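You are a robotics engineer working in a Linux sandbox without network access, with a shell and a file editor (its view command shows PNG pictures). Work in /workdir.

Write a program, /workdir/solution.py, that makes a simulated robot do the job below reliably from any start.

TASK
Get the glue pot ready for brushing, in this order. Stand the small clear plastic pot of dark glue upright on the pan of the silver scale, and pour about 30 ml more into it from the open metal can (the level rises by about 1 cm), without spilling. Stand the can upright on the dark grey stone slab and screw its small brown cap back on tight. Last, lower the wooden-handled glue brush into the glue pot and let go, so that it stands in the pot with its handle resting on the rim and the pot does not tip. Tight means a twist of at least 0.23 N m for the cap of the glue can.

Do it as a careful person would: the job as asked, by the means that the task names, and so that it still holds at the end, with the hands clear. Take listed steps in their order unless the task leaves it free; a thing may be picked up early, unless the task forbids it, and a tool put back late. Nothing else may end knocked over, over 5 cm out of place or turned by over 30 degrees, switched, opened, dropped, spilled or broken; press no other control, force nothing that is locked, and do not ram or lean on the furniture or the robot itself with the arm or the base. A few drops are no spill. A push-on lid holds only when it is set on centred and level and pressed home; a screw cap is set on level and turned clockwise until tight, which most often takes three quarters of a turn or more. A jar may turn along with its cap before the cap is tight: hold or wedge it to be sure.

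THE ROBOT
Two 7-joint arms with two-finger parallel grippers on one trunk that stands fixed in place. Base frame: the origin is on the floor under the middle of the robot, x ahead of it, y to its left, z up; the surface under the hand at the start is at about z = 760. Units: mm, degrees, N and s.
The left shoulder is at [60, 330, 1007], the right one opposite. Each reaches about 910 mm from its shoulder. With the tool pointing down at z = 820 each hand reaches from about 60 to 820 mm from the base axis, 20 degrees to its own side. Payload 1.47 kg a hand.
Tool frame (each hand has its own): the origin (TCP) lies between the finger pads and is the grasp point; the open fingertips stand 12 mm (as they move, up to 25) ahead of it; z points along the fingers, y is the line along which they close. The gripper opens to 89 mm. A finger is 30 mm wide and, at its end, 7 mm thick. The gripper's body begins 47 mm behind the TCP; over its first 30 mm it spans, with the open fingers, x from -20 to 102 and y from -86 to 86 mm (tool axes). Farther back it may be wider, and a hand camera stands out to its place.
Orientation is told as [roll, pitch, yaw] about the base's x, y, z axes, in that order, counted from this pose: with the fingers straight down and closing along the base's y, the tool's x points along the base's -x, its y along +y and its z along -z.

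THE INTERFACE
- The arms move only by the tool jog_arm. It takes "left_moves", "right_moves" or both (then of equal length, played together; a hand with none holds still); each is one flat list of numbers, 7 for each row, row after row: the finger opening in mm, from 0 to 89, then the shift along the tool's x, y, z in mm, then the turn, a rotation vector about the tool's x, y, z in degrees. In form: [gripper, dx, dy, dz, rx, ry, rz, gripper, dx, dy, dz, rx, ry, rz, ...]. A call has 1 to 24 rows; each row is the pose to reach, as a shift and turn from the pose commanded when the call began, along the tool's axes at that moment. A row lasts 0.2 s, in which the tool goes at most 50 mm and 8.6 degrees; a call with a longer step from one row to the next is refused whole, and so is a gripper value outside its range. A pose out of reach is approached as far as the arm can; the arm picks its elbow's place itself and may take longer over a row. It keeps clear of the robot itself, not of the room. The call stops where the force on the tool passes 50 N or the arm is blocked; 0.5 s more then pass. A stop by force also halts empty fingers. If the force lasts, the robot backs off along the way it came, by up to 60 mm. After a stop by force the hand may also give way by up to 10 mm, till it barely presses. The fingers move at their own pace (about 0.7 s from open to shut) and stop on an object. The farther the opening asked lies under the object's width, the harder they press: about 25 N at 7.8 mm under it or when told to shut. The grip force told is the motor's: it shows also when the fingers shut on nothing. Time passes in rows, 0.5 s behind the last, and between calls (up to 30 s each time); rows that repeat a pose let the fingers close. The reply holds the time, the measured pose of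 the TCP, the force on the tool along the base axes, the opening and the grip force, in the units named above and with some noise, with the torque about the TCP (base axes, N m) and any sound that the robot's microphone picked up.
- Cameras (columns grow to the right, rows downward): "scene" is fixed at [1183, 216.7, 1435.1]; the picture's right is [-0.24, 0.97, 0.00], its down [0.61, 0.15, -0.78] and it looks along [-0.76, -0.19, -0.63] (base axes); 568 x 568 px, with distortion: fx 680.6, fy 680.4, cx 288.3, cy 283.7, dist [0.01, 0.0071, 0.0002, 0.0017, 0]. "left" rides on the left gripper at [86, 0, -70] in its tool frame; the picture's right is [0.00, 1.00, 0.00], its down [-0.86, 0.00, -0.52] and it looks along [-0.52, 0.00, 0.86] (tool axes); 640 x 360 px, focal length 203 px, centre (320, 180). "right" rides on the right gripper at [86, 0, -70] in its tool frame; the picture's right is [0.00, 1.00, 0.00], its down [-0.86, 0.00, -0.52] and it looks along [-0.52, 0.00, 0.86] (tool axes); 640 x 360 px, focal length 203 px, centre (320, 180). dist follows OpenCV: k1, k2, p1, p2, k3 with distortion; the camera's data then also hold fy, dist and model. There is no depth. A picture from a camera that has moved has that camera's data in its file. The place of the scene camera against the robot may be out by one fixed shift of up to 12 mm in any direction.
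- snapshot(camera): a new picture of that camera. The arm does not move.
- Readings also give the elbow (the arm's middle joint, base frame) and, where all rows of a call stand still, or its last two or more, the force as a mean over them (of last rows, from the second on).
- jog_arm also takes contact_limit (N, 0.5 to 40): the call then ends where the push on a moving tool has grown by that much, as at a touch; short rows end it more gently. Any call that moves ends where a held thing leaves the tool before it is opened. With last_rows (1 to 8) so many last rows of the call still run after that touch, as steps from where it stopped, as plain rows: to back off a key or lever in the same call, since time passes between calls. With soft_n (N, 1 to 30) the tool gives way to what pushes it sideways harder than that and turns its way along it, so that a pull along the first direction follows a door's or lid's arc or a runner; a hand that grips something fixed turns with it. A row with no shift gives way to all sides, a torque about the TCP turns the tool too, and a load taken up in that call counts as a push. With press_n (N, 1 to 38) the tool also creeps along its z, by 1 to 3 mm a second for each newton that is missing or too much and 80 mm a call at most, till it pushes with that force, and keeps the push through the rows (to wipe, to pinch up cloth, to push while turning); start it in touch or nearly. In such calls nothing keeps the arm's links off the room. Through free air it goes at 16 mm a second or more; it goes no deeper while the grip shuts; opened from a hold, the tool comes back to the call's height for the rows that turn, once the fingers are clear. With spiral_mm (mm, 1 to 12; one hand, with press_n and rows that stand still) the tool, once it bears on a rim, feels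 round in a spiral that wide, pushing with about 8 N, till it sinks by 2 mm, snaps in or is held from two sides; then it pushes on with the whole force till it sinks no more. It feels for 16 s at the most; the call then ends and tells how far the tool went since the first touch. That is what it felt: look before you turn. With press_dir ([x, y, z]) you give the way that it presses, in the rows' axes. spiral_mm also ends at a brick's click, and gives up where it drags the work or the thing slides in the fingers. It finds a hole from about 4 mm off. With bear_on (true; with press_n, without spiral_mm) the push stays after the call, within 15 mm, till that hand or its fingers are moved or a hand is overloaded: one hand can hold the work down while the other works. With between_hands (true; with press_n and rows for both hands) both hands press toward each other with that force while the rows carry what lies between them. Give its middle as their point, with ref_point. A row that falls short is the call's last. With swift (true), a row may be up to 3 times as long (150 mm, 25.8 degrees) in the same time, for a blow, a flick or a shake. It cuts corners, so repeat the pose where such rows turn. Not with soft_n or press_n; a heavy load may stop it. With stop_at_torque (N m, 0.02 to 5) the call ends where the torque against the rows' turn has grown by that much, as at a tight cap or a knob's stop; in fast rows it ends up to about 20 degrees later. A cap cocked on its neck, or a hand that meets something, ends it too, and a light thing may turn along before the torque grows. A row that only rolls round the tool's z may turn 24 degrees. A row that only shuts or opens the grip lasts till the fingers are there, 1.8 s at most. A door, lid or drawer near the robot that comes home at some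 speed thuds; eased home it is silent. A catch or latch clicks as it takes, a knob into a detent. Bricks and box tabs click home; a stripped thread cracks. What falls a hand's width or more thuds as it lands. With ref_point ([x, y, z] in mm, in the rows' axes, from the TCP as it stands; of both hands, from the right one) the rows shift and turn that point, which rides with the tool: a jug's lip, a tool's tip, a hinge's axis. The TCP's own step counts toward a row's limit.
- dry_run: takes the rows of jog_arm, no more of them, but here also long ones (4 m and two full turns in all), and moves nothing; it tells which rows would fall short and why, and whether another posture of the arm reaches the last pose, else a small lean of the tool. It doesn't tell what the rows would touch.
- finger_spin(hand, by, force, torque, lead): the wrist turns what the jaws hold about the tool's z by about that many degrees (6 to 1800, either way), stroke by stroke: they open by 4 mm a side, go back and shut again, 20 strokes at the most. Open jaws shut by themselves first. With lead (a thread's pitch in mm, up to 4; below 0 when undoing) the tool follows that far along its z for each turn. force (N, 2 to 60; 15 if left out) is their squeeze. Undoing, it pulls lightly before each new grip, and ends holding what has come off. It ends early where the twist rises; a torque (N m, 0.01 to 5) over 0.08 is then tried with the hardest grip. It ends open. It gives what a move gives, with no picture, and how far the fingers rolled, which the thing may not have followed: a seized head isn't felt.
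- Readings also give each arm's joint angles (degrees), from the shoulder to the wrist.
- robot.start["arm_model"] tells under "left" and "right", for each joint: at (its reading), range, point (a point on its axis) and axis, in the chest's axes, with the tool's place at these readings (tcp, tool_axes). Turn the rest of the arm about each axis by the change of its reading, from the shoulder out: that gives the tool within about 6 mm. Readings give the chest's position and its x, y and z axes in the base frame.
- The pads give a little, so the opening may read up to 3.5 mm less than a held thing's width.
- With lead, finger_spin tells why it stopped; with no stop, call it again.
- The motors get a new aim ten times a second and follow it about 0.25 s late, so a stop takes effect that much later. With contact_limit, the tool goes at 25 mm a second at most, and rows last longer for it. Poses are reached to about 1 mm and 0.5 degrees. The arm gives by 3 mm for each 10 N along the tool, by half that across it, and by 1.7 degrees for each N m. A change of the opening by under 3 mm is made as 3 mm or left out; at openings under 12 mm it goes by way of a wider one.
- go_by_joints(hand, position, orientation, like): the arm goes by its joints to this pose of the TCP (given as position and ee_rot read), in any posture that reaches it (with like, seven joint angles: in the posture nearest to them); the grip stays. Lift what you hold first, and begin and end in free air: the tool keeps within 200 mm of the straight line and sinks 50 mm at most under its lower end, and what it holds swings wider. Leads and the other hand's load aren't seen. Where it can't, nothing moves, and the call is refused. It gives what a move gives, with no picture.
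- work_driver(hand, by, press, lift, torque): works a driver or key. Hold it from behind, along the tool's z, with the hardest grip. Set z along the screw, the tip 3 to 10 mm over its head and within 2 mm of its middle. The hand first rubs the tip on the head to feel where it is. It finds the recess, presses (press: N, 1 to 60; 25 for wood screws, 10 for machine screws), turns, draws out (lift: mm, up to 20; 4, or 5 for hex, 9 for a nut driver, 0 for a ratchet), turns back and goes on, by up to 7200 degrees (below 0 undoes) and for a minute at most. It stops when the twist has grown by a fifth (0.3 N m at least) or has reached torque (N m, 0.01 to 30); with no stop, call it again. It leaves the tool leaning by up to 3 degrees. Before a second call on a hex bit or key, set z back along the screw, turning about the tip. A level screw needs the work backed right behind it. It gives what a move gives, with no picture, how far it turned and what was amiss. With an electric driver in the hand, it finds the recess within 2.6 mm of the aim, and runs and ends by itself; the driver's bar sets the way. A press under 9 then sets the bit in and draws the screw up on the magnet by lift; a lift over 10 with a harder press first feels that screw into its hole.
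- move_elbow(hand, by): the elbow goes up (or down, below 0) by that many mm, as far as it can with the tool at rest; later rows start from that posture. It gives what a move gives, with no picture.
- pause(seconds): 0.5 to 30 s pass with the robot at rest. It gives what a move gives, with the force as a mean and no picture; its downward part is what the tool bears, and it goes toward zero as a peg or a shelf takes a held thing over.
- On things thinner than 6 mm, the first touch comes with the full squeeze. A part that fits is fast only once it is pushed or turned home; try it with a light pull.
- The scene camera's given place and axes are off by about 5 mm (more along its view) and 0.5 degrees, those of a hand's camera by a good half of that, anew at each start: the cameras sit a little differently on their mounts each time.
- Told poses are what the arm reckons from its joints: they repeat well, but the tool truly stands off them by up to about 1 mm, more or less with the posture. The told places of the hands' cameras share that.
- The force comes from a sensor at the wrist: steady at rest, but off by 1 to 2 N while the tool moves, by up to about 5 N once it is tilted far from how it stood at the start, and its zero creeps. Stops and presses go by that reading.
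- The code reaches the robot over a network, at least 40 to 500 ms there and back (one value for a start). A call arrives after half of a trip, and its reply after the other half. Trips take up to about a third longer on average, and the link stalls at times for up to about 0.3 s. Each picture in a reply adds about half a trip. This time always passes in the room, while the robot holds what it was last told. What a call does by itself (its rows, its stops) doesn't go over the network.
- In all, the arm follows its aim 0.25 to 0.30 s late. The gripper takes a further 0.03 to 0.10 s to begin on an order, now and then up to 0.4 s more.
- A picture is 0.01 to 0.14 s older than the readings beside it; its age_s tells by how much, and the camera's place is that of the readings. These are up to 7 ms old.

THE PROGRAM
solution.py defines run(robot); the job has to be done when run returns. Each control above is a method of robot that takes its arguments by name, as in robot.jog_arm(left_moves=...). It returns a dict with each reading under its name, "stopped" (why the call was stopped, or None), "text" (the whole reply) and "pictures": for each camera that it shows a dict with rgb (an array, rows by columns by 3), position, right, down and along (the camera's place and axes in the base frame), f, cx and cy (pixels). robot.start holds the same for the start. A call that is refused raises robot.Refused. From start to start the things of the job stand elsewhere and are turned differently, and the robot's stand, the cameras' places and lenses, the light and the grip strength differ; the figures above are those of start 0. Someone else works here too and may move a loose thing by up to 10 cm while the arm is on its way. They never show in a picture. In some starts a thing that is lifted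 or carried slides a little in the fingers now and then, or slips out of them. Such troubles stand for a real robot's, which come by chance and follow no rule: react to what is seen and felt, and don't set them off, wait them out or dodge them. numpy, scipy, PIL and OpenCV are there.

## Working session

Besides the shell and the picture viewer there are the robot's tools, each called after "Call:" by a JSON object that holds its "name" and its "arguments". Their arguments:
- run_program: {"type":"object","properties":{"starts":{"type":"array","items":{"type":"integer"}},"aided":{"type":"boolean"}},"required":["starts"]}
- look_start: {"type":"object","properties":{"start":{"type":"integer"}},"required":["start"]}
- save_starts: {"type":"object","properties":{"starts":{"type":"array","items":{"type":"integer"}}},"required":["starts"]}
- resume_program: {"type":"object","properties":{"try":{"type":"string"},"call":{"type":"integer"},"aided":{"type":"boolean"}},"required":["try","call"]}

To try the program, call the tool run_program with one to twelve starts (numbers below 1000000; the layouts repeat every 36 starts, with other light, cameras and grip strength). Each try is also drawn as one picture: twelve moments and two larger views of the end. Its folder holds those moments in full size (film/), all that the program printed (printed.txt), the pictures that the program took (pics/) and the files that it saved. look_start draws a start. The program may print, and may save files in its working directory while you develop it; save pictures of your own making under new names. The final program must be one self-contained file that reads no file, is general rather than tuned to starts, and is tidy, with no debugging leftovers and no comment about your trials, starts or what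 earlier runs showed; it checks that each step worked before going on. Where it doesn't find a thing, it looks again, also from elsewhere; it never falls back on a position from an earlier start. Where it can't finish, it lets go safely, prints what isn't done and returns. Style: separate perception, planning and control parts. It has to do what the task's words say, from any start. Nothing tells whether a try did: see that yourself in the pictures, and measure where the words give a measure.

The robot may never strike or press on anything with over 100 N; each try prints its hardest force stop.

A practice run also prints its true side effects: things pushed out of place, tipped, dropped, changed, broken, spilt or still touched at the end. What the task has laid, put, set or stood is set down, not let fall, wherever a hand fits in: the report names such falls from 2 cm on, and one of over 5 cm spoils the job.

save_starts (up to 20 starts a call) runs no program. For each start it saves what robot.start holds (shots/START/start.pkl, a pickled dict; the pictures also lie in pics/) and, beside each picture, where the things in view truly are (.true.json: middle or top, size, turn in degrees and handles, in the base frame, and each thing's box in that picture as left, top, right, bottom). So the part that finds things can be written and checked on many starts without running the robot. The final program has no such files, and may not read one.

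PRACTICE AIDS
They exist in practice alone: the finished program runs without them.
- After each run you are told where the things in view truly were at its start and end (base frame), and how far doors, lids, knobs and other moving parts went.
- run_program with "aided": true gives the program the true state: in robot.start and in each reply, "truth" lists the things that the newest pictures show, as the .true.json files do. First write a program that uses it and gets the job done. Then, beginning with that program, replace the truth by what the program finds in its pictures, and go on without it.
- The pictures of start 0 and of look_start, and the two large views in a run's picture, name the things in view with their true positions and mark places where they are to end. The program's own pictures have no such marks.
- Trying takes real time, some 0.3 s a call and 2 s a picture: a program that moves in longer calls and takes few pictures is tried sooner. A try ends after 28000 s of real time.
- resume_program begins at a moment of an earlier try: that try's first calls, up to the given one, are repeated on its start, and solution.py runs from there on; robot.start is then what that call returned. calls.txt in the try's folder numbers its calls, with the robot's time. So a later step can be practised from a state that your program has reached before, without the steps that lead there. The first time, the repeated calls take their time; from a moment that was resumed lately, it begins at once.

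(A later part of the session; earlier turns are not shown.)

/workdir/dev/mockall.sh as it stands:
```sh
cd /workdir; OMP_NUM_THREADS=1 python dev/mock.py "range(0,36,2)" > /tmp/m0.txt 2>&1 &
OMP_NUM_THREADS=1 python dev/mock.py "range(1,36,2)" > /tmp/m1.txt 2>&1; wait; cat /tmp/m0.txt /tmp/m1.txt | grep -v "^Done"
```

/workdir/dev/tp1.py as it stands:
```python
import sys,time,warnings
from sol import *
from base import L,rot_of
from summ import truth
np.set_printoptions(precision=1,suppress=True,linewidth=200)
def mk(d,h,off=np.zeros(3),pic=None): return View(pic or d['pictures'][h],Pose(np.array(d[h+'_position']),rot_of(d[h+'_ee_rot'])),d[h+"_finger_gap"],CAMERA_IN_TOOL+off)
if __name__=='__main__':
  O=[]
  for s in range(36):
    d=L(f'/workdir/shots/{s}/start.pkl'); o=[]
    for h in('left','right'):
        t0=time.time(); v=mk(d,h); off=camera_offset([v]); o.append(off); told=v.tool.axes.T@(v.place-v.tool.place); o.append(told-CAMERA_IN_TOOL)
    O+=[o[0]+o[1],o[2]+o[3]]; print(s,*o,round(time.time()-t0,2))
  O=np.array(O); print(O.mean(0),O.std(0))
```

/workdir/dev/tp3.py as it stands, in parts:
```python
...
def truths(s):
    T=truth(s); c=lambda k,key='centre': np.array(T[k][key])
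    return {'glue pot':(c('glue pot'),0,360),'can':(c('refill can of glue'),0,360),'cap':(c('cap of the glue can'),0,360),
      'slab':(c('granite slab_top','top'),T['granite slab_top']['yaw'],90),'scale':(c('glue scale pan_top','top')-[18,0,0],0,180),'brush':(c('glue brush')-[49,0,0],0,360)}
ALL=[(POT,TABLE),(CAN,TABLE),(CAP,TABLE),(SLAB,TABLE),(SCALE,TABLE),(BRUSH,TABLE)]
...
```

```bash
cd /workdir; sed -i 's/\[49,0,0\]/[54,0,0]/' dev/tp3.py; sh dev/mockall.sh | cut -c1-200
```

```text
0 t265 d_pot[397.  83.  25.] op_up[35. 43. 17.] p_can[22. 35. 24.] brush[109.  71.  25.] | pot 49 can 34 az 16 reading 47 setting 50 cap 21 brace 25 capping -2 brush 45 dip 50 18s
2 t264 d_pot[360.  83.  25.] op_up[41. 43. 20.] p_can[22. 35. 22.] brush[137.  71.  25.] | pot 49 can 40 az 24 reading 47 setting 50 cap 21 brace 19 capping 6 brush 46 dip 50 15s
4 t267 d_pot[370.  83.  25.] op_up[33. 43. 14.] p_can[22. 35. 25.] brush[159.  71.  25.] | pot 49 can 29 az 24 reading 47 setting 50 cap 22 brace 21 capping 8 brush 46 dip 50 14s
6 t266 d_pot[282.  83.  26.] op_up[46. 43. 19.] p_can[22. 35. 19.] brush[122.  53.  25.] | pot 48 can 37 az 23 reading 47 setting 50 cap 21 brace 21 capping 7 brush 45 dip 50 12s
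8 t267 d_pot[344.  83.  25.] op_up[44. 43. 22.] p_can[20. 35. 14.] brush[159.  71.  25.] | pot 48 can 43 az 18 reading 47 setting 50 cap 20 brace 28 capping 10 brush 47 dip 50 14s
10 t270 d_pot[361.  83.  25.] op_up[58. 43. 21.] p_can[21. 35. 20.] brush[204.  71.  25.] | pot 48 can 42 az 20 reading 47 setting 50 cap 21 brace 41 capping 7 brush 40 dip 43 11s
12 t267 d_pot[253.  83.  25.] op_up[35. 43. 19.] p_can[21. 35. 25.] brush[210.  71.  25.] | pot 48 can 38 az 22 reading 47 setting 50 cap 18 brace 45 capping 4 brush 46 dip 50 14s
14 t267 d_pot[466.  83.  25.] op_up[49. 43. 25.] p_can[21. 35. 22.] brush[193.  71.  25.] | pot 49 can 42 az 23 reading 47 setting 50 cap 21 brace 42 capping 7 brush 44 dip 45 11s
16 t265 d_pot[358.  83.  25.] op_up[43. 43. 23.] p_can[24. 35. 25.] brush[271.  71.  25.] | pot 48 can 42 az 18 reading 47 setting 50 cap 19 brace 19 capping 8 brush 46 dip 50 14s
18 t263 d_pot[346.  83.  25.] op_up[46. 43. 22.] p_can[18. 35. 22.] brush[172.  71.  25.] | pot 41 can 43 az 24 reading 47 setting 50 cap 22 brace 25 capping -5 brush 46 dip 50 14s
20 t270 d_pot[232.  83.  26.] op_up[44. 43. 24.] p_can[24. 35. 25.] brush[186.  71.  25.] | pot 47 can 42 az 20 reading 47 setting 50 cap 20 brace 19 capping 8 brush 46 dip 50 14s
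22 t266 d_pot[280.  83.  25.] op_up[38. 43. 19.] p_can[22. 35. 23.] brush[207.  71.  25.] | pot 48 can 39 az 24 reading 47 setting 50 cap 20 brace 20 capping 7 brush 45 dip 50 14s
24 t264 d_pot[335.  83.  25.] op_up[39. 43. 18.] p_can[24. 35. 25.] brush[223.  71.  25.] | pot 49 can 36 az 25 reading 46 setting 50 cap 17 brace 45 capping 5 brush 45 dip 50 17s
26 t271 d_pot[297.  83.  24.] op_up[44. 43. 21.] p_can[21. 35. 16.] brush[244.  71.  25.] | pot 47 can 42 az 12 reading 47 setting 50 cap 22 brace 32 capping 11 brush 46 dip 50 12s
28 t269 d_pot[277.  83.  25.] op_up[41. 43. 25.] p_can[22. 35. 23.] brush[232.  71.  25.] | pot 47 can 42 az 20 reading 47 setting 50 cap 21 brace 43 capping 7 brush 46 dip 50 12s
30 t265 d_pot[365.  83.  25.] op_up[42. 43. 20.] p_can[22. 35. 22.] brush[126.  56.  25.] | pot 49 can 35 az 25 reading 47 setting 50 cap 20 brace 26 capping 8 brush 46 dip 50 14s
32 t266 d_pot[326.  83.  25.] op_up[40. 43. 23.] p_can[21. 35. 21.] brush[196.  71.  25.] | pot 49 can 42 az 22 reading 47 setting 50 cap 20 brace 31 capping 7 brush 46 dip 50 13s
34 t271 d_pot[288.  83.  25.] op_up[40. 43. 25.] p_can[22. 35. 20.] brush[68. 71. 24.] | pot 47 can 42 az 23 reading 47 setting 50 cap 19 brace 40 capping 8 brush 45 dip 50 13s
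1 t266 d_pot[348.  83.  25.] op_up[49. 43. 21.] p_can[23. 35. 25.] brush[165.  72.  25.] | pot 49 can 41 az 22 reading 47 setting 50 cap 19 brace 19 capping 6 brush 46 dip 50 18s
3 t264 d_pot[405.  83.  25.] op_up[48. 43. 19.] p_can[22. 35. 25.] brush[150.  71.  25.] | pot 49 can 39 az 16 reading 47 setting 50 cap 21 brace 45 capping 6 brush 46 dip 50 12s
5 t263 d_pot[403.  83.  25.] op_up[40. 43. 20.] p_can[24. 35. 25.] brush[174.  72.  25.] | pot 49 can 40 az 13 reading 47 setting 50 cap 21 brace 26 capping 8 brush 46 dip 50 14s
7 t265 d_pot[319.  83.  25.] op_up[45. 43. 25.] p_can[22. 35. 25.] brush[203.  71.  25.] | pot 48 can 43 az 21 reading 47 setting 50 cap 20 brace 26 capping 8 brush 46 dip 50 15s
9 t262 d_pot[303.  83.  25.] op_up[44. 43. 25.] p_can[24. 35. 25.] brush[287.  71.  25.] | pot 49 can 42 az 18 reading 47 setting 50 cap 21 brace 19 capping 7 brush 45 dip 50 14s
11 t268 d_pot[294.  83.  25.] op_up[46. 43. 21.] p_can[23. 35. 25.] brush[204.  72.  25.] | pot 48 can 42 az 20 reading 47 setting 50 cap 21 brace 45 capping 8 brush 40 dip 43 11s
13 t268 d_pot[258.  83.  24.] op_up[39. 43. 19.] p_can[21. 35. 25.] brush[167.  57.  25.] | pot 48 can 37 az 17 reading 47 setting 50 cap 18 brace 44 capping 5 brush 45 dip 50 14s
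15 t263 d_pot[383.  83.  25.] op_up[41. 43. 22.] p_can[24. 35. 25.] brush[228.  71.  25.] | pot 49 can 42 az 18 reading 47 setting 50 cap 21 brace 19 capping 8 brush 2 dip 50 14s
17 t261 d_pot[383.  83.  25.] op_up[51. 43. 19.] p_can[24. 35. 25.] brush[210.  71.  25.] | pot 49 can 37 az 24 reading 47 setting 50 cap 21 brace 19 capping 8 brush 46 dip 50 12s
19 t267 d_pot[261.  83.  25.] op_up[35. 43. 22.] p_can[21. 35. 21.] brush[183.  71.  26.] | pot 48 can 42 az 24 reading 47 setting 44 cap 20 brace 43 capping 6 brush 45 dip 50 14s
21 t266 d_pot[318.  83.  25.] op_up[45. 43. 24.] p_can[21. 35. 21.] brush[175.  71.  25.] | pot 48 can 42 az 19 reading 47 setting 50 cap 22 brace 41 capping 6 brush 46 dip 50 14s
23 t267 d_pot[287.  83.  24.] op_up[48. 43. 24.] p_can[22. 35. 25.] brush[255.  71.  25.] | pot 47 can 42 az 11 reading 47 setting 50 cap 20 brace 45 capping 6 brush 46 dip 50 15s
25 t268 d_pot[287.  83.  25.] op_up[42. 43. 21.] p_can[21. 35. 15.] brush[216.  72.  25.] | pot 48 can 42 az 25 reading 47 setting 50 cap 21 brace 28 capping 11 brush 46 dip 50 12s
27 t266 d_pot[267.  83.  25.] op_up[57. 43. 25.] p_can[22. 35. 25.] brush[272.  71.  25.] | pot 48 can 41 az 12 reading 47 setting 50 cap 22 brace 45 capping 6 brush 46 dip 50 14s
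29 t269 d_pot[217.  83.  25.] op_up[41. 43. 25.] p_can[22. 35. 25.] brush[153.  71.  25.] | pot 46 can 38 az 20 reading 47 setting 38 cap 21 brace 45 capping 7 brush 46 dip 50 12s
31 t265 d_pot[363.  83.  25.] op_up[42. 43. 20.] p_can[22. 35. 21.] brush[138.  51.  25.] | pot 49 can 37 az 25 reading 47 setting 50 cap 20 brace 20 capping 8 brush 46 dip 50 14s
33 t267 d_pot[348.  83.  25.] op_up[52. 43. 18.] p_can[19. 35. 23.] brush[185.  68.  25.] | pot 48 can 36 az 12 reading 47 setting 50 cap 20 brace 44 capping 7 brush 46 dip 50 11s
35 t264 d_pot[376.  83.  25.] op_up[40. 43. 14.] p_can[23. 35. 25.] brush[196.  71.  25.] | pot 49 can 29 az 13 reading 47 setting 50 cap 20 brace 19 capping 9 brush 46 dip 50 11s
```

Call:
{"name": "run_program", "arguments": {"starts": [2,3,4,5,6,7], "aided": true}}

```text
start 2: the program ran to its end; ended at 353 s after 233 calls; force stops 0; side effects: none; picture: runs/017_start2/film.png
truly, at the start (base frame, mm): glue pot middle [414.0, 140.0, 791.0], turned -2.0 degrees; glue scale pan top [618.0, 220.0, 778.0], turned -90.0 degrees; refill can of glue middle [513.0, -82.0, 843.0], turned -48.0 degrees; granite slab top [714.0, -55.0, 789.0], turned 100.0 degrees; glue brush middle [545.0, -230.0, 765.0], turned 90.0 degrees; glue pot top [414.0, 140.0, 764.0], turned -2.0 degrees; cap of the glue can middle [430.0, -230.0, 767.0], turned 90.0 degrees; glue scale tare button middle [514.0, 165.0, 779.0], slid to -0.0 (shut 0.0, open 2.0); lid of the glue pot middle [390.0, 280.0, 766.0], turned 90.0 degrees; glue scale middle [600.0, 220.0, 769.0], turned -90.0 degrees
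truly, at the end (base frame, mm): glue pot middle [610.0, 212.0, 809.0], turned -1.0 degrees; glue scale pan top [618.0, 220.0, 778.0], turned -90.0 degrees; refill can of glue middle [704.0, -57.0, 873.0], turned -59.0 degrees; granite slab top [714.0, -55.0, 789.0], turned 100.0 degrees; glue brush middle [608.0, 240.0, 849.0], turned 142.0 degrees; glue pot top [610.0, 212.0, 782.0], turned -1.0 degrees; nozzle cap of the new glue bottle middle [370.0, -600.0, 898.0], turned 90.0 degrees; crepe rubber block middle [390.0, -480.0, 769.0], turned 90.0 degrees; glue scale tare button middle [514.0, 165.0, 779.0], slid to -0.0 (shut 0.0, open 2.0); lid of the glue pot middle [390.0, 280.0, 766.0], turned 90.0 degrees; new glue bottle middle [370.0, -600.0, 819.0], turned 90.0 degrees; glue scale middle [600.0, 220.0, 769.0], turned -90.0 degrees; cap of the glue can middle [704.0, -57.0, 951.0], turned -172.0 degrees; blunt bone folder middle [630.0, -370.0, 763.0], turned 102.0 degrees
truly, parts that move: glue scale tare button slides from 0 (shut) to 2 (open) mm: -0 at the start, -0 to -0 on the way, -0 at the end
aw 0.0 az 0 score 0.47
   route leave room 50 q[ 81  48 -42  92   2 -12  -6]
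  220 t335 jog r [579.6 263.3 984.1] q[ 81  48 -42  92   2 -13  -6] F[0.3 0.1 0.7] Tz 0.01,-0.02 gap 12.2/22.0   
   v221 HELD brush at [598.4 258.3 956.8] err [-2.6 -0.7  1.8] true tilt 139 yaw 142.0 moved [ 2.2  0.  -0.1] pivot [ 0.  -4.2  0. ] score 0.55
  222 t337 jog r [579.1 263.8 947.5] q[ 80  53 -41  92   4 -21  -4] F[0.4 0.3 0.9] Tz 0.01,-0.02 gap 12.2/21.9   
  223 t341 jog r [584.8 241.8 879.5] q[ 77  60 -39  94   6 -29  -4] F[0.3 0.3 1.2] Tz 0.0,-0.07 gap 12.2/22.7 {'contact_limit': 3} stopped in row 15 (right hand): the force on the tool changed by as much as was asked; the commanded pose now  
  224 t342 jog r [585.5 243.2 879.2] q[ 77  60 -38  94   5 -29  -4] F[ 0.4 -0.3  1.7] Tz 0.01,-0.04 gap 12.2/21.8 {'contact_limit': 3}  
  225 t342 jog r [585.  243.9 878.8] q[ 77  60 -39  94   5 -29  -4] F[0.3 0.5 1.1] Tz 0.01,-0.04 gap 40.0/0.0   
  226 t344 jog r [533.5 204.7 905. ] q[ 86  49 -42 112   6 -35  -6] F[0.2 0.5 1.1] Tz 0.0,-0.06 gap 40.0/0.0   
  227 t345 jog r [ 533.   205.6 1050.5] q[ 92  31 -49 112   3 -18 -14] F[0.3 0.6 0.9] Tz 0.0,-0.06 gap 40.0/0.0   
  228 t347 jog r [ 533.3  205.6 1050.3] q[ 92  31 -49 112   3 -19 -14] F[0.2 0.7 1. ] Tz 0.0,-0.08 gap 89.0/0.0   
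   route enter room 46 q[  95   51 -140  114   36  105  109]
  229 t351 go_ r [ 390.2 -370.  1139.7] q[  93   52 -139  114   38  106  108] F[0.9 0.4 0.2] Tz 0.0,0.0 gap 89.0/0.2   
   route enter room 49 q[ -82   39  125   99  -38   97 -139]
  231 t353 go_ l [ 480.4  249.9 1160.1] q[ -80   40  125   99  -38   98 -138] F[0.1 0.  0.4] Tz 0.03,-0.02 gap 89.0/0.1   
   v233 n3 L760 wNone scale at [619.5 219.9 778. ] err [ 1.5 -0.1  0. ] true tilt None yaw -90.0 az 0 score 0.96
   v233 n3 L760 wNone slab at [715.8 -56.6 790. ] err [ 1.8 -1.6  1. ] true tilt None yaw 100.0 az 10 score 0.79
   v233 n3 L760 wNone glue pot at [624.7 204.2 791. ] err [ 14.7  -7.8 -18. ] true tilt 0 yaw -1.0 az 0 score 0.64
   v233 n3 L778 w120 glue pot at [614.1 210.6 809. ] err [ 4.1 -1.4  0. ] true tilt 0 yaw -1.0 az 0 score 0.74
   v233 n3 L790 w120 glue pot at [747.8  53.5 821. ] err [ 137.8 -158.5   12. ] true tilt 0 yaw -1.0 az 0 score 0.22
   v233 n3 L790 w40 capped can at [705.1 -57.4 873. ] err [ 1.1 -0.4  0. ] true tilt 0 yaw -59.0 az 0 score 0.90
   v233 LEAN brush handle at [608.9 239.9 848.2] err [ 0.9 -0.1 -0.8] true tilt 140 yaw 142.0 score 0.74
STEP None real 783
Done: the pot has had 30 g of glue.
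real 783

start 3: the program ran to its end; ended at 366 s after 229 calls; force stops 0; side effects: none; picture: runs/017_start3/film.png
truly, at the start (base frame, mm): glue pot middle [466.0, 172.0, 791.0], turned 8.0 degrees; glue scale pan top [668.0, 220.0, 778.0], turned -90.0 degrees; refill can of glue middle [507.0, -25.0, 843.0], turned 9.0 degrees; granite slab top [768.0, -46.0, 789.0], turned -152.0 degrees; glue brush middle [595.0, -230.0, 765.0], turned 90.0 degrees; glue pot top [466.0, 172.0, 764.0], turned 8.0 degrees; lid of the glue pot middle [440.0, 280.0, 766.0], turned 90.0 degrees; glue scale tare button middle [564.0, 165.0, 779.0], slid to -0.0 (shut 0.0, open 2.0); cap of the glue can middle [480.0, -230.0, 767.0], turned 90.0 degrees; glue scale middle [650.0, 220.0, 769.0], turned -90.0 degrees
truly, at the end (base frame, mm): glue pot middle [657.0, 212.0, 809.0], turned 9.0 degrees; glue scale pan top [668.0, 220.0, 778.0], turned -90.0 degrees; refill can of glue middle [732.0, -31.0, 873.0], turned 22.0 degrees; granite slab top [768.0, -46.0, 789.0], turned -152.0 degrees; glue brush middle [684.0, 204.0, 849.0], turned 118.0 degrees; glue pot top [657.0, 212.0, 782.0], turned 9.0 degrees; nozzle cap of the new glue bottle middle [420.0, -600.0, 898.0], turned 90.0 degrees; crepe rubber block middle [440.0, -480.0, 769.0], turned 90.0 degrees; lid of the glue pot middle [440.0, 280.0, 766.0], turned 90.0 degrees; glue scale tare button middle [564.0, 165.0, 779.0], slid to -0.0 (shut 0.0, open 2.0); new glue bottle middle [420.0, -600.0, 819.0], turned 90.0 degrees; glue scale middle [650.0, 220.0, 769.0], turned -90.0 degrees; cap of the glue can middle [732.0, -31.0, 951.0], turned -144.0 degrees
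truly, parts that move: glue scale tare button slides from 0 (shut) to 2 (open) mm: -0 at the start, -0 to -0 on the way, -0 at the end
 0.0,0.26 gap 11.9/26.8   
   v214 HELD brush at [618.  169.  976.2] err [-1.  -0.   0.2] true tilt 150 yaw 142.0 moved [-4.2 -0.  -0.1] pivot [-0.   1.5  0. ] score 0.61
   v216 n2 L778 w120 glue pot at [651.4 214.2 809. ] err [-5.6  2.2  0. ] true tilt 0 yaw 9.0 az 0 score 0.49
   route leave room 45 q[ 18  55  25  82 -22 -28  32]
  217 t348 jog r [700.7 174.3 979.9] q[ 17  55  26  82 -21 -27  31] F[ 1.2 -2.1  1.8] Tz 0.0,0.31 gap 11.9/26.7   
   v218 HELD brush at [702. 194. 959.] err [-1. -1.  0.] true tilt 142 yaw 129.0 moved [-4.2 -0.  -0.1] pivot [-0.   2.1  0. ] score 0.64
  219 t350 jog r [700.7 174.2 943.1] q[ 18  59  24  81 -20 -31  29] F[ 1.1 -2.3  1.6] Tz 0.0,0.34 gap 11.9/26.6   
  220 t354 jog r [680.3 182.3 872.8] q[ 23  66  20  80 -18 -38  28] F[ 1.1 -2.2  1.6] Tz -0.01,0.32 gap 11.9/26.8 {'contact_limit': 3}  
  221 t355 jog r [680.3 182.6 873.1] q[ 23  66  20  80 -18 -38  28] F[ 1.  -2.4  1.9] Tz 0.0,0.34 gap 40.1/0.0   
  222 t356 jog r [635.2 131.3 888.2] q[ 19  54  19 102 -17 -48  28] F[ 0.9 -2.3  1.6] Tz 0.0,0.31 gap 40.1/0.0   
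  223 t359 jog r [ 635.   131.6 1049. ] q[ 13  34  25 106 -18 -32  35] F[ 1.  -2.5  1.8] Tz 0.0,0.34 gap 40.1/0.1   
  224 t360 jog r [ 635.   131.6 1048.8] q[ 13  34  25 106 -18 -32  35] F[ 1.  -2.5  1.7] Tz 0.0,0.34 gap 88.7/0.1   
   route enter room 46 q[ -2 -30  -5 117   0  88 149]
  225 t364 go_ r [ 389.8 -370.5 1139.9] q[ -1 -30  -6 117   0  88 149] F[ 0.4 -0.2  0. ] Tz 0.01,-0.01 gap 88.7/0.1   
   route enter room 49 q[-92 -55  52  97  50 109 150]
  227 t366 go_ l [ 479.5  249.7 1159.7] q[-90 -54  53  98  49 107 151] F[-0.1  0.3  0.1] Tz 0.01,-0.01 gap 88.7/0.0   
   v229 n3 L760 wNone scale at [660.5 223.  778. ] err [-7.5  3.   0. ] true tilt None yaw -90.0 az -1 score 0.97
   v229 n3 L760 wNone slab at [762.1 -44.2 790. ] err [-5.9  1.8  1. ] true tilt None yaw -152.0 az 28 score 0.72
   v229 n3 L760 wNone glue pot at [666.9 207.8 791. ] err [  9.9  -4.2 -18. ] true tilt 0 yaw 9.0 az 0 score 0.74
   v229 n3 L778 w120 glue pot at [654.4 213.6 809. ] err [-2.6  1.6  0. ] true tilt 0 yaw 9.0 az 0 score 0.83
   v229 n3 L790 w120 glue pot at [755.9 -33.8 821. ] err [  98.9 -245.8   12. ] true tilt 0 yaw 9.0 az 0 score 0.33
   v229 n3 L790 w40 capped can at [722.6 -23.1 873. ] err [-9.4  7.9  0. ] true tilt 0 yaw 22.0 az 0 score 0.69
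   v229 LEAN brush handle at [671.8 206.6 853.6] err [-12.2   2.6   4.6] true tilt 139 yaw 118.0 score 0.58
STEP None real 807
Done: the pot has had 32 g of glue.
real 807

start 4: the program ran to its end; ended at 323 s after 200 calls; force stops 0; side effects: none; picture: runs/017_start4/film.png
truly, at the start (base frame, mm): glue pot middle [464.0, 141.0, 791.0], turned -121.0 degrees; glue scale pan top [668.0, 270.0, 778.0], turned -90.0 degrees; refill can of glue middle [501.0, -90.0, 843.0], turned 121.0 degrees; granite slab top [746.0, -19.0, 789.0], turned 21.0 degrees; glue brush middle [595.0, -180.0, 765.0], turned 90.0 degrees; glue pot top [464.0, 141.0, 764.0], turned -121.0 degrees; cap of the glue can middle [480.0, -180.0, 767.0], turned 90.0 degrees; crepe rubber block middle [440.0, -430.0, 769.0], turned 90.0 degrees; nozzle cap of the new glue bottle middle [420.0, -550.0, 898.0], turned 90.0 degrees; lid of the glue pot middle [440.0, 330.0, 766.0], turned 90.0 degrees; glue scale tare button middle [564.0, 215.0, 779.0], slid to -0.0 (shut 0.0, open 2.0); blunt bone folder middle [680.0, -320.0, 763.0], turned 102.0 degrees
truly, at the end (base frame, mm): glue pot middle [658.0, 259.0, 809.0], turned -119.0 degrees; glue scale pan top [668.0, 270.0, 778.0], turned -90.0 degrees; refill can of glue middle [737.0, -16.0, 873.0], turned 141.0 degrees; glue brush middle [641.0, 282.0, 848.0], turned 149.0 degrees; glue pot top [658.0, 259.0, 782.0], turned -119.0 degrees; nozzle cap of the new glue bottle middle [420.0, -550.0, 898.0], turned 90.0 degrees; new glue bottle middle [420.0, -550.0, 819.0], turned 90.0 degrees; crepe rubber block middle [440.0, -430.0, 769.0], turned 90.0 degrees; glue scale tare button middle [564.0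, 215.0, 779.0], slid to -0.0 (shut 0.0, open 2.0); lid of the glue pot middle [440.0, 330.0, 766.0], turned 90.0 degrees; cap of the glue can middle [737.0, -16.0, 951.0], turned -159.0 degrees; glue scale middle [650.0, 270.0, 769.0], turned -90.0 degrees
truly, parts that move: glue scale tare button slides from 0 (shut) to 2 (open) mm: -0 at the start, -0 to -0 on the way, -0 at the end
 12.0/27.8   
  184 t301 jog r [ 611.6  215.6 1005.3] q[50 35 -5 94 10 -9 -6] F[-0.1  0.1  0.7] Tz 0.01,-0.02 gap 12.0/28.5   
   v185 HELD brush at [616.5 220.3 976.2] err [-0.5 -0.7  0.2] true tilt 150 yaw 132.0 moved [-2.7 -0.  -0.1] pivot [-0.   1.5  0. ] score 0.69
   v187 n2 L778 w120 glue pot at [659.  258.7 809. ] err [ 1.  -0.3  0. ] true tilt 0 yaw -120.0 az 0 score 0.50
   route leave room 47 q[ 34  56  14  75 -29 -26 -25]
  188 t305 jog r [607.9 294.2 981.9] q[ 35  56  13  75 -29 -26 -24] F[-0.3  0.7  1.2] Tz 0.0,-0.09 gap 12.0/28.4   
   v189 HELD brush at [627.3 300.1 959.1] err [ 0.3 -0.9  0.1] true tilt 142 yaw 158.0 moved [-1.8 -0.  -0. ] pivot [-0.   1.4  0. ] score 0.64
  190 t306 jog r [606.8 295.6 945.5] q[ 36  60  11  74 -27 -29 -26] F[-0.3  0.7  1.3] Tz 0.0,-0.09 gap 12.0/27.6   
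  191 t310 jog r [620.4 277.6 875.9] q[ 35  69  11  69 -29 -34 -26] F[0.2 0.2 2.4] Tz 0.0,-0.09 gap 12.0/27.8 {'contact_limit': 3}  
  192 t311 jog r [620.2 277.8 875.8] q[ 35  69  11  69 -29 -34 -26] F[-0.2  0.6  1.4] Tz 0.0,-0.07 gap 40.0/0.2   
  193 t313 jog r [585.1 220.1 892.5] q[ 32  55  10  94 -25 -44 -31] F[-0.4  0.6  1.7] Tz 0.0,-0.09 gap 40.0/0.1   
  194 t314 jog r [ 584.9  220.8 1050.1] q[ 25  37  17  97 -34 -29 -21] F[-0.7  0.8  1.4] Tz 0.0,-0.14 gap 40.0/0.0   
  195 t316 jog r [ 585.1  220.7 1050.4] q[ 25  37  17  97 -34 -29 -21] F[-0.3  0.9  1.4] Tz 0.0,-0.12 gap 88.4/0.1   
   route enter room 46 q[-82 -49  40 114  34 103 112]
  196 t320 go_ r [ 389.8 -369.8 1140.2] q[-79 -47  39 115  33 102 113] F[0.1 0.  0. ] Tz 0.0,0.0 gap 88.4/0.0   
   route enter room 49 q[ -84   37  125  100  -36   96 -140]
  198 t322 go_ l [ 479.4  248.6 1159.4] q[ -82   38  125  100  -37   97 -139] F[ 0.  -0.5  0. ] Tz 0.01,0.0 gap 88.8/0.2   
   v200 n3 L760 wNone scale at [665.2 270.1 778. ] err [-2.8  0.1  0. ] true tilt None yaw -90.0 az -0 score 0.95
   v200 n3 L760 wNone slab at [742.3 -18.3 790. ] err [-3.7  0.7  1. ] true tilt None yaw 21.0 az 20 score 0.79
   v200 n3 L760 wNone glue pot at [673.9 254.2 791. ] err [ 15.9  -4.8 -18. ] true tilt 0 yaw -119.0 az 0 score 0.72
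   v200 n3 L778 w120 glue pot at [658.8 259.1 809. ] err [0.8 0.1 0. ] true tilt 0 yaw -119.0 az 0 score 0.82
   v200 n3 L790 w40 capped can at [732.8 -14.  873. ] err [-4.2  2.   0. ] true tilt 0 yaw 141.0 az 0 score 0.84
   v200 LEAN brush handle at [640.6 282.8 848.2] err [-0.4  0.8  0.2] true tilt 139 yaw 149.0 score 0.65
STEP None real 704
Done: the pot has had 33 g of glue.
real 704

start 5: the program ran to its end; ended at 326 s after 207 calls; force stops 0; side effects: none; picture: runs/017_start5/film.png
truly, at the start (base frame, mm): glue pot middle [484.0, 170.0, 791.0], turned -89.0 degrees; glue scale pan top [668.0, 220.0, 778.0], turned -90.0 degrees; refill can of glue middle [520.0, -49.0, 843.0], turned -180.0 degrees; granite slab top [710.0, -22.0, 789.0], turned 156.0 degrees; glue brush middle [595.0, -230.0, 765.0], turned 90.0 degrees; glue pot top [484.0, 170.0, 764.0], turned -89.0 degrees; lid of the glue pot middle [440.0, 280.0, 766.0], turned 90.0 degrees; cap of the glue can middle [480.0, -230.0, 767.0], turned 90.0 degrees; glue scale tare button middle [564.0, 165.0, 779.0], slid to -0.0 (shut 0.0, open 2.0)
truly, at the end (base frame, mm): glue pot middle [664.0, 210.0, 809.0], turned -84.0 degrees; glue scale pan top [668.0, 220.0, 778.0], turned -90.0 degrees; refill can of glue middle [714.0, -21.0, 873.0], turned -172.0 degrees; granite slab top [710.0, -22.0, 789.0], turned 156.0 degrees; glue brush middle [686.0, 191.0, 848.0], turned 134.0 degrees; glue pot top [664.0, 210.0, 782.0], turned -84.0 degrees; nozzle cap of the new glue bottle middle [420.0, -600.0, 898.0], turned 90.0 degrees; crepe rubber block middle [440.0, -480.0, 769.0], turned 90.0 degrees; lid of the glue pot middle [440.0, 280.0, 766.0],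 turned 90.0 degrees; glue scale tare button middle [564.0, 165.0, 779.0], slid to -0.0 (shut 0.0, open 2.0); new glue bottle middle [420.0, -600.0, 819.0], turned 90.0 degrees; cap of the glue can middle [714.0, -21.0, 951.0], turned -142.0 degrees; glue scale middle [650.0, 220.0, 769.0], turned -90.0 degrees
truly, parts that move: glue scale tare button slides from 0 (shut) to 2 (open) mm: -0 at the start, -0 to -0 on the way, -0 at the end
8   
   v192 HELD brush at [616.6 183.2 974.8] err [-2.4  1.2  0.8] true tilt 150 yaw 123.0 moved [-2. -0. -0.] pivot [-0.   0.9  0. ] score 0.51
   v194 n2 L778 w120 glue pot at [662.8 212.7 809. ] err [ 0.8 -0.3  0. ] true tilt 0 yaw -83.0 az 0 score 0.52
   route leave room 48 q[ 58  51 -20  87  27 -31  33]
  195 t304 jog r [694.3 157.  982. ] q[ 57  51 -19  87  26 -31  33] F[-1.5 -0.1  0.2] Tz 0.01,-0.1 gap 12.2/27.7   
   v196 HELD brush at [703.  176.1 960. ] err [-1.   1.1  1. ] true tilt 141 yaw 106.0 moved [-2. -0. -0.] pivot [-0.   0.4  0. ] score 0.51
  197 t306 jog r [693.7 157.8 944.1] q[ 56  56 -18  85  26 -34  34] F[-1.4 -0.5  0.8] Tz 0.01,-0.03 gap 12.2/27.8   
  198 t310 jog r [678.6 173.9 875.1] q[ 57  65 -18  80  30 -38  34] F[-1.8  0.3  2.3] Tz 0.01,-0.03 gap 12.2/27.9 {'contact_limit': 3}  
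  199 t311 jog r [678.5 173.5 874.1] q[ 57  65 -17  80  30 -38  34] F[-1.4 -0.5  0.8] Tz 0.01,-0.02 gap 39.9/0.1   
  200 t312 jog r [617.4 142.9 890.8] q[ 60  53 -14 102  28 -48  35] F[-1.2 -0.5  0.6] Tz 0.02,-0.02 gap 39.9/0.0   
  201 t314 jog r [ 616.7  143.3 1049.7] q[ 66  33 -20 104  37 -33  21] F[-1.6 -0.4  1.1] Tz 0.01,-0.05 gap 39.9/0.0   
  202 t315 jog r [ 616.9  143.  1050. ] q[ 66  33 -20 104  37 -33  21] F[-1.5 -0.4  0.8] Tz 0.01,-0.05 gap 88.9/0.0   
   route enter room 46 q[-18 -30   6 117   6  89 142]
  203 t319 go_ r [ 389.3 -370.  1140.3] q[-19 -30   7 117   7  89 142] F[-0.7 -0.1  0.3] Tz 0.0,0.01 gap 88.9/0.1   
   route enter room 41 q[-133  -86   22   93   88  152  133]
  205 t326 go_ l [ 479.9  250.1 1160.2] q[-104  -68   45   96   62  121  142] F[0.5 0.2 0.8] Tz 0.01,0.02 gap 88.9/0.0   
   v207 n3 L760 wNone scale at [668.  221.2 778. ] err [-0.   1.2  0. ] true tilt None yaw -90.0 az -0 score 0.97
   v207 n3 L760 wNone slab at [709.4 -19.7 790. ] err [-0.6  2.3  1. ] true tilt None yaw 156.0 az 66 score 0.77
   v207 n3 L760 wNone glue pot at [681.4 204.9 791. ] err [ 17.4  -5.1 -18. ] true tilt 0 yaw -84.0 az 0 score 0.71
   v207 n3 L778 w120 glue pot at [666.6 211.  809. ] err [2.6 1.  0. ] true tilt 0 yaw -84.0 az 0 score 0.83
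   v207 n3 L790 w120 glue pot at [763.4 -38.3 821. ] err [  99.4 -248.3   12. ] true tilt 0 yaw -84.0 az 0 score 0.21
   v207 n3 L790 w40 capped can at [710.6 -18.1 873. ] err [-3.4  2.9  0. ] true tilt 0 yaw -172.0 az 0 score 0.90
   v207 LEAN brush handle at [681.7 193.1 850.1] err [-4.3  2.1  2.1] true tilt 138 yaw 134.0 score 0.58
STEP None real 741
Done: the pot has had 30 g of glue.
real 741

start 6: the program ran to its end; ended at 1237 s after 617 calls; force stops 0; side effects: glue can cap tipped; picture: runs/017_start6/film.png
truly, at the start (base frame, mm): glue pot middle [406.0, 62.0, 791.0], turned -87.0 degrees; glue scale pan top [618.0, 220.0, 778.0], turned -90.0 degrees; refill can of glue middle [520.0, -117.0, 843.0], turned -5.0 degrees; granite slab top [711.0, -23.0, 789.0], turned 113.0 degrees; glue brush middle [545.0, -230.0, 765.0], turned 90.0 degrees; glue pot top [406.0, 62.0, 764.0], turned -87.0 degrees; glue scale tare button middle [514.0, 165.0, 779.0], slid to -0.0 (shut 0.0, open 2.0); lid of the glue pot middle [390.0, 280.0, 766.0], turned 90.0 degrees; cap of the glue can middle [430.0, -230.0, 767.0], turned 90.0 degrees; glue scale middle [600.0, 220.0, 769.0], turned -90.0 degrees
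truly, at the end (base frame, mm): glue pot middle [614.0, 209.0, 809.0], turned -85.0 degrees; glue scale pan top [618.0, 220.0, 778.0], turned -90.0 degrees; refill can of glue middle [705.0, -29.0, 873.0], turned -10.0 degrees; glue brush middle [545.0, -230.0, 765.0], turned 90.0 degrees; glue pot top [614.0, 209.0, 782.0], turned -85.0 degrees; nozzle cap of the new glue bottle middle [370.0, -600.0, 898.0], turned 90.0 degrees; crepe rubber block middle [390.0, -480.0, 769.0], turned 90.0 degrees; glue scale tare button middle [514.0, 165.0, 779.0], slid to -0.0 (shut 0.0, open 2.0); lid of the glue pot middle [390.0, 280.0, 766.0], turned 90.0 degrees; new glue bottle middle [370.0, -600.0, 819.0], turned 90.0 degrees; glue scale middle [600.0, 220.0, 769.0], turned -90.0 degrees; cap of the glue can middle [485.0, 75.0, 767.0], turned 135.0 degrees; blunt bone folder middle [630.0, -371.0, 763.0], turned 102.0 degrees
truly, parts that move: glue scale tare button slides from 0 (shut) to 2 (open) mm: -0 at the start, -0 to -0 on the way, -0 at the end
.1 0.  0.2] Tz 0.0,0.05 gap 35.9/28.0   
While clearing the hands: the left hand didn't get there: it fell short.
  600 t1204 jog l [ 650.8   -9.2 1016.7] q[ -30   68   98  100 -102   70   59] F[ 0.8  0.1 -0.3] Tz -0.03,0.08 gap 35.9/28.3   
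  601 t1206 jog l [ 564.5   41.2 1017.8] q[-47  67 107 122 -99  72  66] F[ 0.6 -0.1 -0.2] Tz -0.01,0.05 gap 35.9/27.8   
  602 t1210 jog l [542.3 220.2 837.7] q[ -73   73   89  145 -124   68   88] F[ 0.6 -0.4 -0.1] Tz 0.05,0.04 gap 35.9/27.8   
  603 t1211 jog r [699.5 -35.3 845.5] q[  46   45  -31  109  154   62 -148] F[3.1 2.1 2. ] Tz 0.03,0.11 gap 88.9/0.1   
  604 t1212 jog r [656.2 -76.8 846. ] q[  46   38  -32  122  152   69 -151] F[2.8 2.5 2.4] Tz 0.02,0.04 gap 88.9/0.0   
  605 t1213 jog r [655.  -77.  900.5] q[  48   29  -34  124  147   62 -149] F[2.9 2.1 1.9] Tz 0.03,0.09 gap 88.9/0.0   
  606 t1214 jog r [ 617.3 -107.5  955.1] q[  49   14  -38  133  140   57 -150] F[3.1 2.5 1.7] Tz 0.0,0.07 gap 88.9/0.1   
  607 t1216 jog r [ 617.2 -108.1 1050. ] q[  51    0  -37  129  131   41 -144] F[3.2 2.5 2.1] Tz -0.01,0.08 gap 88.9/0.1   
   route enter room 44 q[ 106  -79  -35  110  -54  129 -150]
  608 t1221 go_ r [ 389.9 -370.2 1140.2] q[ 103  -77  -36  110  -52  127 -151] F[ 0.   0.4 -0.1] Tz 0.0,0.01 gap 88.9/0.1   
  609 t1223 jog l [481.4  76.9 838. ] q[ -57   74   89  146 -125   66   84] F[ 0.   0.  -0.1] Tz -0.01,0.0 gap 35.9/27.9   
  610 t1224 jog l [477.1  75.7 811.6] q[ -55   74   84  146 -130   65   87] F[0.3 0.  0.1] Tz -0.01,0.0 gap 35.9/28.3   
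  611 t1227 jog l [477.6  75.7 790.4] q[ -54   76   81  146 -133   65   88] F[ 0.4 -0.2  0.7] Tz -0.02,0.01 gap 35.9/28.0 {'contact_limit': 4} stopped in row 8 (left hand): the force on the tool changed by as much as was asked; the commanded pose now li 
  612 t1228 jog l [477.7  76.6 790.6] q[ -54   76   81  146 -133   65   88] F[ 0.6 -0.1  0. ] Tz -0.02,0.01 gap 55.1/0.1   
  613 t1229 jog l [433.1  91.6 842.2] q[ -63   72   93  156 -124   67   87] F[ 0.2 -0.2  0. ] Tz 0.01,0.0 gap 55.1/0.0   
  614 t1231 jog l [ 433.4   91.7 1050.4] q[-65  70 129 143 -87  79  70] F[0.7 0.1 0. ] Tz -0.05,0.0 gap 55.1/0.0   
  615 t1233 jog l [ 433.5   91.3 1050.3] q[-65  70 129 143 -87  79  70] F[ 0.2 -0.2 -0.2] Tz 0.0,0.0 gap 88.9/0.1   
   route enter room 46 q[-92 -56  52  97  51 109 150]
  616 t1237 go_ l [ 480.2  250.1 1160.3] q[-90 -54  53  98  49 107 151] F[-0.5 -0.1  0. ] Tz 0.0,0.0 gap 88.9/0.1   
Not done: screw the cap on tight; stand the brush in the pot
real 2356

start 7: the program ran to its end; ended at 1462 s after 708 calls; force stops 0; side effects: glue can cap tipped; picture: runs/017_start7/film.png
truly, at the start (base frame, mm): glue pot middle [461.0, 87.0, 791.0], turned -13.0 degrees; glue scale pan top [668.0, 220.0, 778.0], turned -90.0 degrees; refill can of glue middle [497.0, -50.0, 843.0], turned 41.0 degrees; granite slab top [745.0, -26.0, 789.0], turned 139.0 degrees; glue brush middle [595.0, -230.0, 765.0], turned 90.0 degrees; glue pot top [461.0, 87.0, 764.0], turned -13.0 degrees; cap of the glue can middle [480.0, -230.0, 767.0], turned 90.0 degrees; glue scale tare button middle [564.0, 165.0, 779.0], slid to -0.0 (shut 0.0, open 2.0); lid of the glue pot middle [440.0, 280.0, 766.0], turned 90.0 degrees
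truly, at the end (base frame, mm): glue pot middle [662.0, 205.0, 809.0], turned 33.0 degrees; glue scale pan top [668.0, 220.0, 778.0], turned -90.0 degrees; refill can of glue middle [736.0, -24.0, 873.0], turned 58.0 degrees; granite slab top [745.0, -26.0, 789.0], turned 139.0 degrees; glue brush middle [595.0, -230.0, 765.0], turned 90.0 degrees; glue pot top [662.0, 205.0, 782.0], turned 33.0 degrees; nozzle cap of the new glue bottle middle [420.0, -600.0, 898.0], turned 90.0 degrees; crepe rubber block middle [440.0, -480.0, 769.0], turned 90.0 degrees; lid of the glue pot middle [440.0, 280.0, 766.0], turned 90.0 degrees; glue scale tare button middle [564.0, 165.0, 779.0], slid to -0.0 (shut 0.0, open 2.0); new glue bottle middle [420.0, -600.0, 819.0], turned 90.0 degrees; glue scale middle [650.0, 220.0, 769.0], turned -90.0 degrees
truly, parts that move: glue scale tare button slides from 0 (shut) to 2 (open) mm: -0 at the start, -0 to -0 on the way, -0 at the end
 -0.04,0.09 gap 36.3/27.7   
While clearing the hands: the left hand didn't get there: it fell short.
  691 t1429 jog l [ 686.9   -9.1 1016.5] q[-25  59  87  92 -93  60  57] F[-0.3  0.3  1.4] Tz -0.01,0.14 gap 36.3/28.0   
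  692 t1430 jog l [ 611.8   48.1 1017.7] q[-46  54  97 114 -92  58  63] F[-0.3  0.6  1.5] Tz -0.06,0.15 gap 36.3/27.6   
  693 t1433 jog l [585.6 162.3 836.2] q[ -60   61   80  132 -120   48   82] F[-0.4  0.   1.3] Tz 0.0,0.05 gap 36.3/27.6   
  694 t1434 jog r [731.8 -27.8 844.9] q[  45   51  -33  100  151   63 -141] F[1.1 0.2 0.1] Tz -0.03,0.11 gap 88.8/0.1   
  695 t1436 jog r [690.8 -71.3 845.4] q[  45   44  -35  113  148   69 -145] F[0.9 0.4 0.1] Tz -0.09,0.07 gap 88.8/0.1   
  696 t1437 jog r [691.5 -69.2 899.4] q[  47   37  -37  115  144   64 -143] F[ 1.   0.4 -0.1] Tz -0.04,0.08 gap 88.8/0.1   
  697 t1438 jog r [ 659.1 -110.6  955. ] q[  48   23  -41  124  135   62 -142] F[1.  0.5 0.1] Tz -0.05,0.07 gap 88.8/0.0   
  698 t1440 jog r [ 659.4 -111.5 1050.5] q[  51   10  -42  121  125   49 -135] F[1.  0.3 0. ] Tz -0.04,0.09 gap 88.8/0.1   
   route enter room 45 q[ 106  -79  -35  110  -54  130 -149]
  699 t1445 go_ r [ 390.4 -370.5 1140.1] q[ 103  -77  -36  110  -53  127 -151] F[1.  0.1 0.1] Tz -0.04,0.01 gap 88.8/0.1   
  700 t1448 jog l [600.7  60.  835.3] q[ -48   69   73  118 -100   26   31] F[-0.3  0.2  0.9] Tz 0.0,0.01 gap 36.3/27.5   
  701 t1449 jog l [598.9  60.2 810.6] q[ -46   70   70  117 -103   25   33] F[0.  0.1 1.5] Tz -0.02,0.01 gap 36.3/28.0   
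  702 t1452 jog l [600.   60.5 791.1] q[ -46   73   69  116 -108   25   35] F[-0.2  0.5  2. ] Tz -0.01,0.01 gap 36.3/27.5 {'contact_limit': 4} stopped in row 8 (left hand): the force on the tool changed by as much as was asked; the commanded pose now li 
  703 t1453 jog l [599.2  61.  791. ] q[ -46   73   69  116 -108   25   35] F[-0.1  0.3  1.2] Tz -0.02,0.01 gap 54.5/0.1   
  704 t1454 jog l [568.4  96.4 843.4] q[-57  64  75 127 -99  24  31] F[-0.4  0.2  1.8] Tz 0.0,0.01 gap 54.5/0.1   
  705 t1456 jog l [ 569.1   95.8 1050. ] q[-67  59 105 122 -65  44  13] F[-0.4  0.2  1.2] Tz 0.01,0.01 gap 54.5/0.1   
  706 t1458 jog l [ 569.2   95.6 1049.9] q[-67  59 105 122 -65  44  13] F[-0.4  0.2  1.2] Tz 0.0,0.0 gap 88.4/0.1   
   route enter room 46 q[ -33   81  150   94  -82  145 -114]
  707 t1462 go_ l [ 479.9  250.4 1160.5] q[ -62   58  130   97  -55  114 -126] F[-0.2 -0.1  1.2] Tz -0.02,0.01 gap 88.4/0.1   
Not done: screw the cap on tight; stand the brush in the pot
real 2694
```

```bash
cd /workdir; cat > dev/events.sh <<'E'
# events.sh PREFIX : setbacks and the like
for r in /workdir/runs/$1*; do echo "== $(basename $r)"; grep -B1 "^Setback\|^While\|left the tool" $r/printed.txt | grep -v "^--" | cut -c1-175 | head -${2:-12}; grep "WEIGHT\|POUR" $r/printed.txt | sed 's/np.float64//; s/\(\.[0-9]\)[0-9]*/\1/g; s/ POUR//' | tr -s ' ' | tr '\n' ' '; echo; done
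E
sh dev/events.sh 017
```

```text
== 017_start2
   41 t51 pau l [506.  -80.9 869.8] q[  10   35   49  126 -131   74  141] F[ 0.4 -0.3 -4.5] Tz 0.03,0.0 gap 86.1/21.4   
   42 t53 jog l [502.2 -79.7 980.2] q[   0   17   59  127 -118   61  133] F[ 0.7 -0.4 -0.6] Tz 0.08,-0.01 gap 24.3/2.6  stopped in row 6 (left hand): the held thing left the t
Setback: the can has left the fingers.
   50 t68 jog l [ 643.3 -128.3  946.6] q[  13   38   37   98 -133   46  127] F[-0.2  0.5  8. ] Tz -0.04,-0.01 gap 89.0/0.1   
Setback: the left hand didn't get there: it fell short.
   51 t70 jog l [ 642.5 -125.1 1042.8] q[  11   30   39   97 -123   41  118] F[ 0.6  0.2 -0.9] Tz -0.02,-0.01 gap 89.0/0.0   
While clearing the hands: the left hand didn't get there: it fell short.
  192 t294 jog r [ 572.3 -228.2  831.5] q[ 61  32 -55 113  34  52 -12] F[ 0.2  0.4 -0.5] Tz 0.02,0.0 gap 12.2/22.0   
  193 t296 jog r [486.5 -55.6 831.7] q[ 86  30 -58 117  34  50  19] F[0.5 0.5 0. ] Tz 0.03,0.0 gap 0.0/17.7  stopped in row 10 (right hand): the held thing left the tool; the 
Setback: the brush has left the fingers.
 WEIGHT 3.8 az 18.2 brink 88.2  ((91.7), 4, 1) brink 91.4  ((94.9), 4, 10) brink 92.5  ((96.0), 4, 13) brink 92.8  ((94.9), 4, 6) brink 93.5 
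== 017_start3
   v95 n2 L760 wNone brush at [ 600.7 -225.3  765.5] err [5.7 4.7 0.5] true tilt 90 yaw 90.0 az 0 score 0.42
Setback: no way for the arm with room enough.
   v185 HELD brush at [633.5 279.3 971.7] err [ 3.5 15.3  9.7] true tilt 142 yaw 149.0 moved [-4.8 -0.   5.3] pivot [  0.  -27.8   0. ] score 0.55
Setback: the brush has moved in the fingers.
 WEIGHT 4.4 az 21.5 brink 84.5  ((88.0), 4, 1) brink 87.7  ((91.2), 4, 13) brink 88.1  ((91.2), 4, 9) brink 89.0  ((91.4), 4, 9) brink 89.2 
== 017_start4
   v40 HELD can at [501.9 -91.2 841.8] err [ 0.9 -0.2 -1.2] true tilt 0 yaw 118.0 moved [-2.   0.5 31.1] pivot [-0.   0.8 -0. ] score 0.62
Setback: the can has moved in the fingers.
 WEIGHT 4.3 az 17.0 brink 86.3  ((89.8), 4, 3) brink 89.0  ((92.5), 6, 16) brink 89.9  ((93.4), 4, 14) brink 90.0 
== 017_start5
  167 t256 jog r [ 615.9 -227.3  812.1] q[ 36  32 -29 104  20  49  -5] F[-0.5 -0.1 -0.1] Tz 0.02,0.01 gap 12.2/28.1   
  168 t257 jog r [ 625.7 -226.4  831.8] q[ 36  32 -30 101  19  52  -3] F[-0.6  0.1  0.2] Tz 0.01,0.01 gap 0.0/21.1  stopped in row 2 (right hand): the held thing left the tool
Setback: the brush has left the fingers.
 WEIGHT 4.6 az 21.5 brink 83.6  ((87.1), 4, 0) brink 87.1  ((90.6), 4, 12) brink 87.7  ((91.1), 4, 11) brink 88.4  ((90.8), 4, 7) brink 89.1 
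== 017_start6
   99 t158 jog l [ 430.3 -224.6  835.3] q[  -6   78   81  109 -120   55   67] F[ 0.6 -0.4 -0.2] Tz -0.03,0.0 gap 36.9/28.1   
  100 t160 jog l [459.3 -31.6 835.5] q[ -38   70   85  137 -124   61   85] F[ 0.8 -0.2  0.1] Tz -0.03,0.0 gap 0.0/22.4  stopped in row 10 (left hand): the held thing left the 
Setback: the cap has left the fingers.
  134 t236 jog l [695.9 -23.1 987.8] q[-94 -69  92  90  89  50 -30] F[-1.2 -2.   7.6] Tz 0.05,0.14 gap 36.4/27.4 {'press_n': 8}  
Setback: the cap hasn't gone over the neck.
  135 t237 jog l [696.5 -22.  989.7] q[-95 -69  92  90  88  50 -30] F[ 0.9 -0.4 -0.2] Tz 0.01,0.1 gap 36.4/27.7   
While clearing the hands: the left hand didn't get there: it fell short.
  181 t336 jog l [697.3 -25.6 985.9] q[-95 -73  88  89  94  54 -31] F[-1.1  0.3  7.9] Tz -0.05,0.08 gap 36.9/27.4 {'press_n': 8}  
Setback: the cap hasn't gone over the neck.
  182 t337 jog l [697.4 -25.4 989.7] q[-95 -74  88  88  91  55 -27] F[ 1.2 -0.1  0.3] Tz -0.03,0.16 gap 36.9/27.5   
While clearing the hands: the left hand didn't get there: it fell short.
  228 t438 jog l [692.  -27.6 986.9] q[ -23   69   90   91 -103   63   57] F[-2.6  1.1  9. ] Tz 0.04,0.14 gap 36.4/27.5 {'press_n': 8}  
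 WEIGHT 4.2 az 21.5 brink 86.5  ((90.0), 4, 4) brink 89.0  ((92.5), 6, 17) brink 89.7  ((92.7), 4, 12) brink 89.8 
== 017_start7
  108 t177 jog l [ 476.5 -229.4  842. ] q[113  75 -73  97  90  31 -20] F[-0.4 -0.1  0. ] Tz 0.02,0.0 gap 37.0/27.5   
  109 t181 jog l [562.   97.1 840.9] q[109  69 -78 129 109  31 -41] F[-0.3 -0.2  0.1] Tz 0.03,0.01 gap 0.0/16.9  stopped in row 18 (left hand): the held thing left the tool; t
Setback: the cap has left the fingers.
  143 t259 jog l [730.  -21.3 985.9] q[-19  65  82  82 -97  57  53] F[ 2.3 -0.3  8.8] Tz 0.0,0.09 gap 37.0/28.0 {'press_n': 8}  
Setback: the cap hasn't gone over the neck.
  144 t260 jog l [730.7 -21.2 988.6] q[-17  64  82  80 -95  59  54] F[0.3 0.1 0.5] Tz -0.02,0.06 gap 37.0/28.0   
While clearing the hands: the left hand didn't get there: it fell short.
  190 t362 jog l [731.4 -21.1 986.9] q[-102  -74   90   82   92   53  -28] F[1.3 0.9 7.7] Tz -0.05,-0.02 gap 36.0/27.5 {'press_n': 8}  
Setback: the cap hasn't gone over the neck.
  191 t363 jog l [731.5 -22.8 989.8] q[-102  -74   89   80   90   55  -24] F[0.  0.8 0.2] Tz -0.07,0.02 gap 36.0/27.9   
While clearing the hands: the left hand didn't get there: it fell short.
  241 t468 jog l [732.8 -22.4 986.3] q[ -19   69   87   81 -101   60   52] F[-2.6  0.7  8. ] Tz -0.04,0.03 gap 36.3/27.3 {'press_n': 8}  
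 WEIGHT 5.6 az 16.0 brink 78.0  ((81.5), 4, 0) brink 81.5  ((85.0), 4, 0) brink 85.0  ((88.5), 4, 0) brink 88.5  ((92.0), 4, 8) brink 90.0  ((93.5), 5, 16) brink 90.4  ((92.5), 4, 5) brink 91.3 
```

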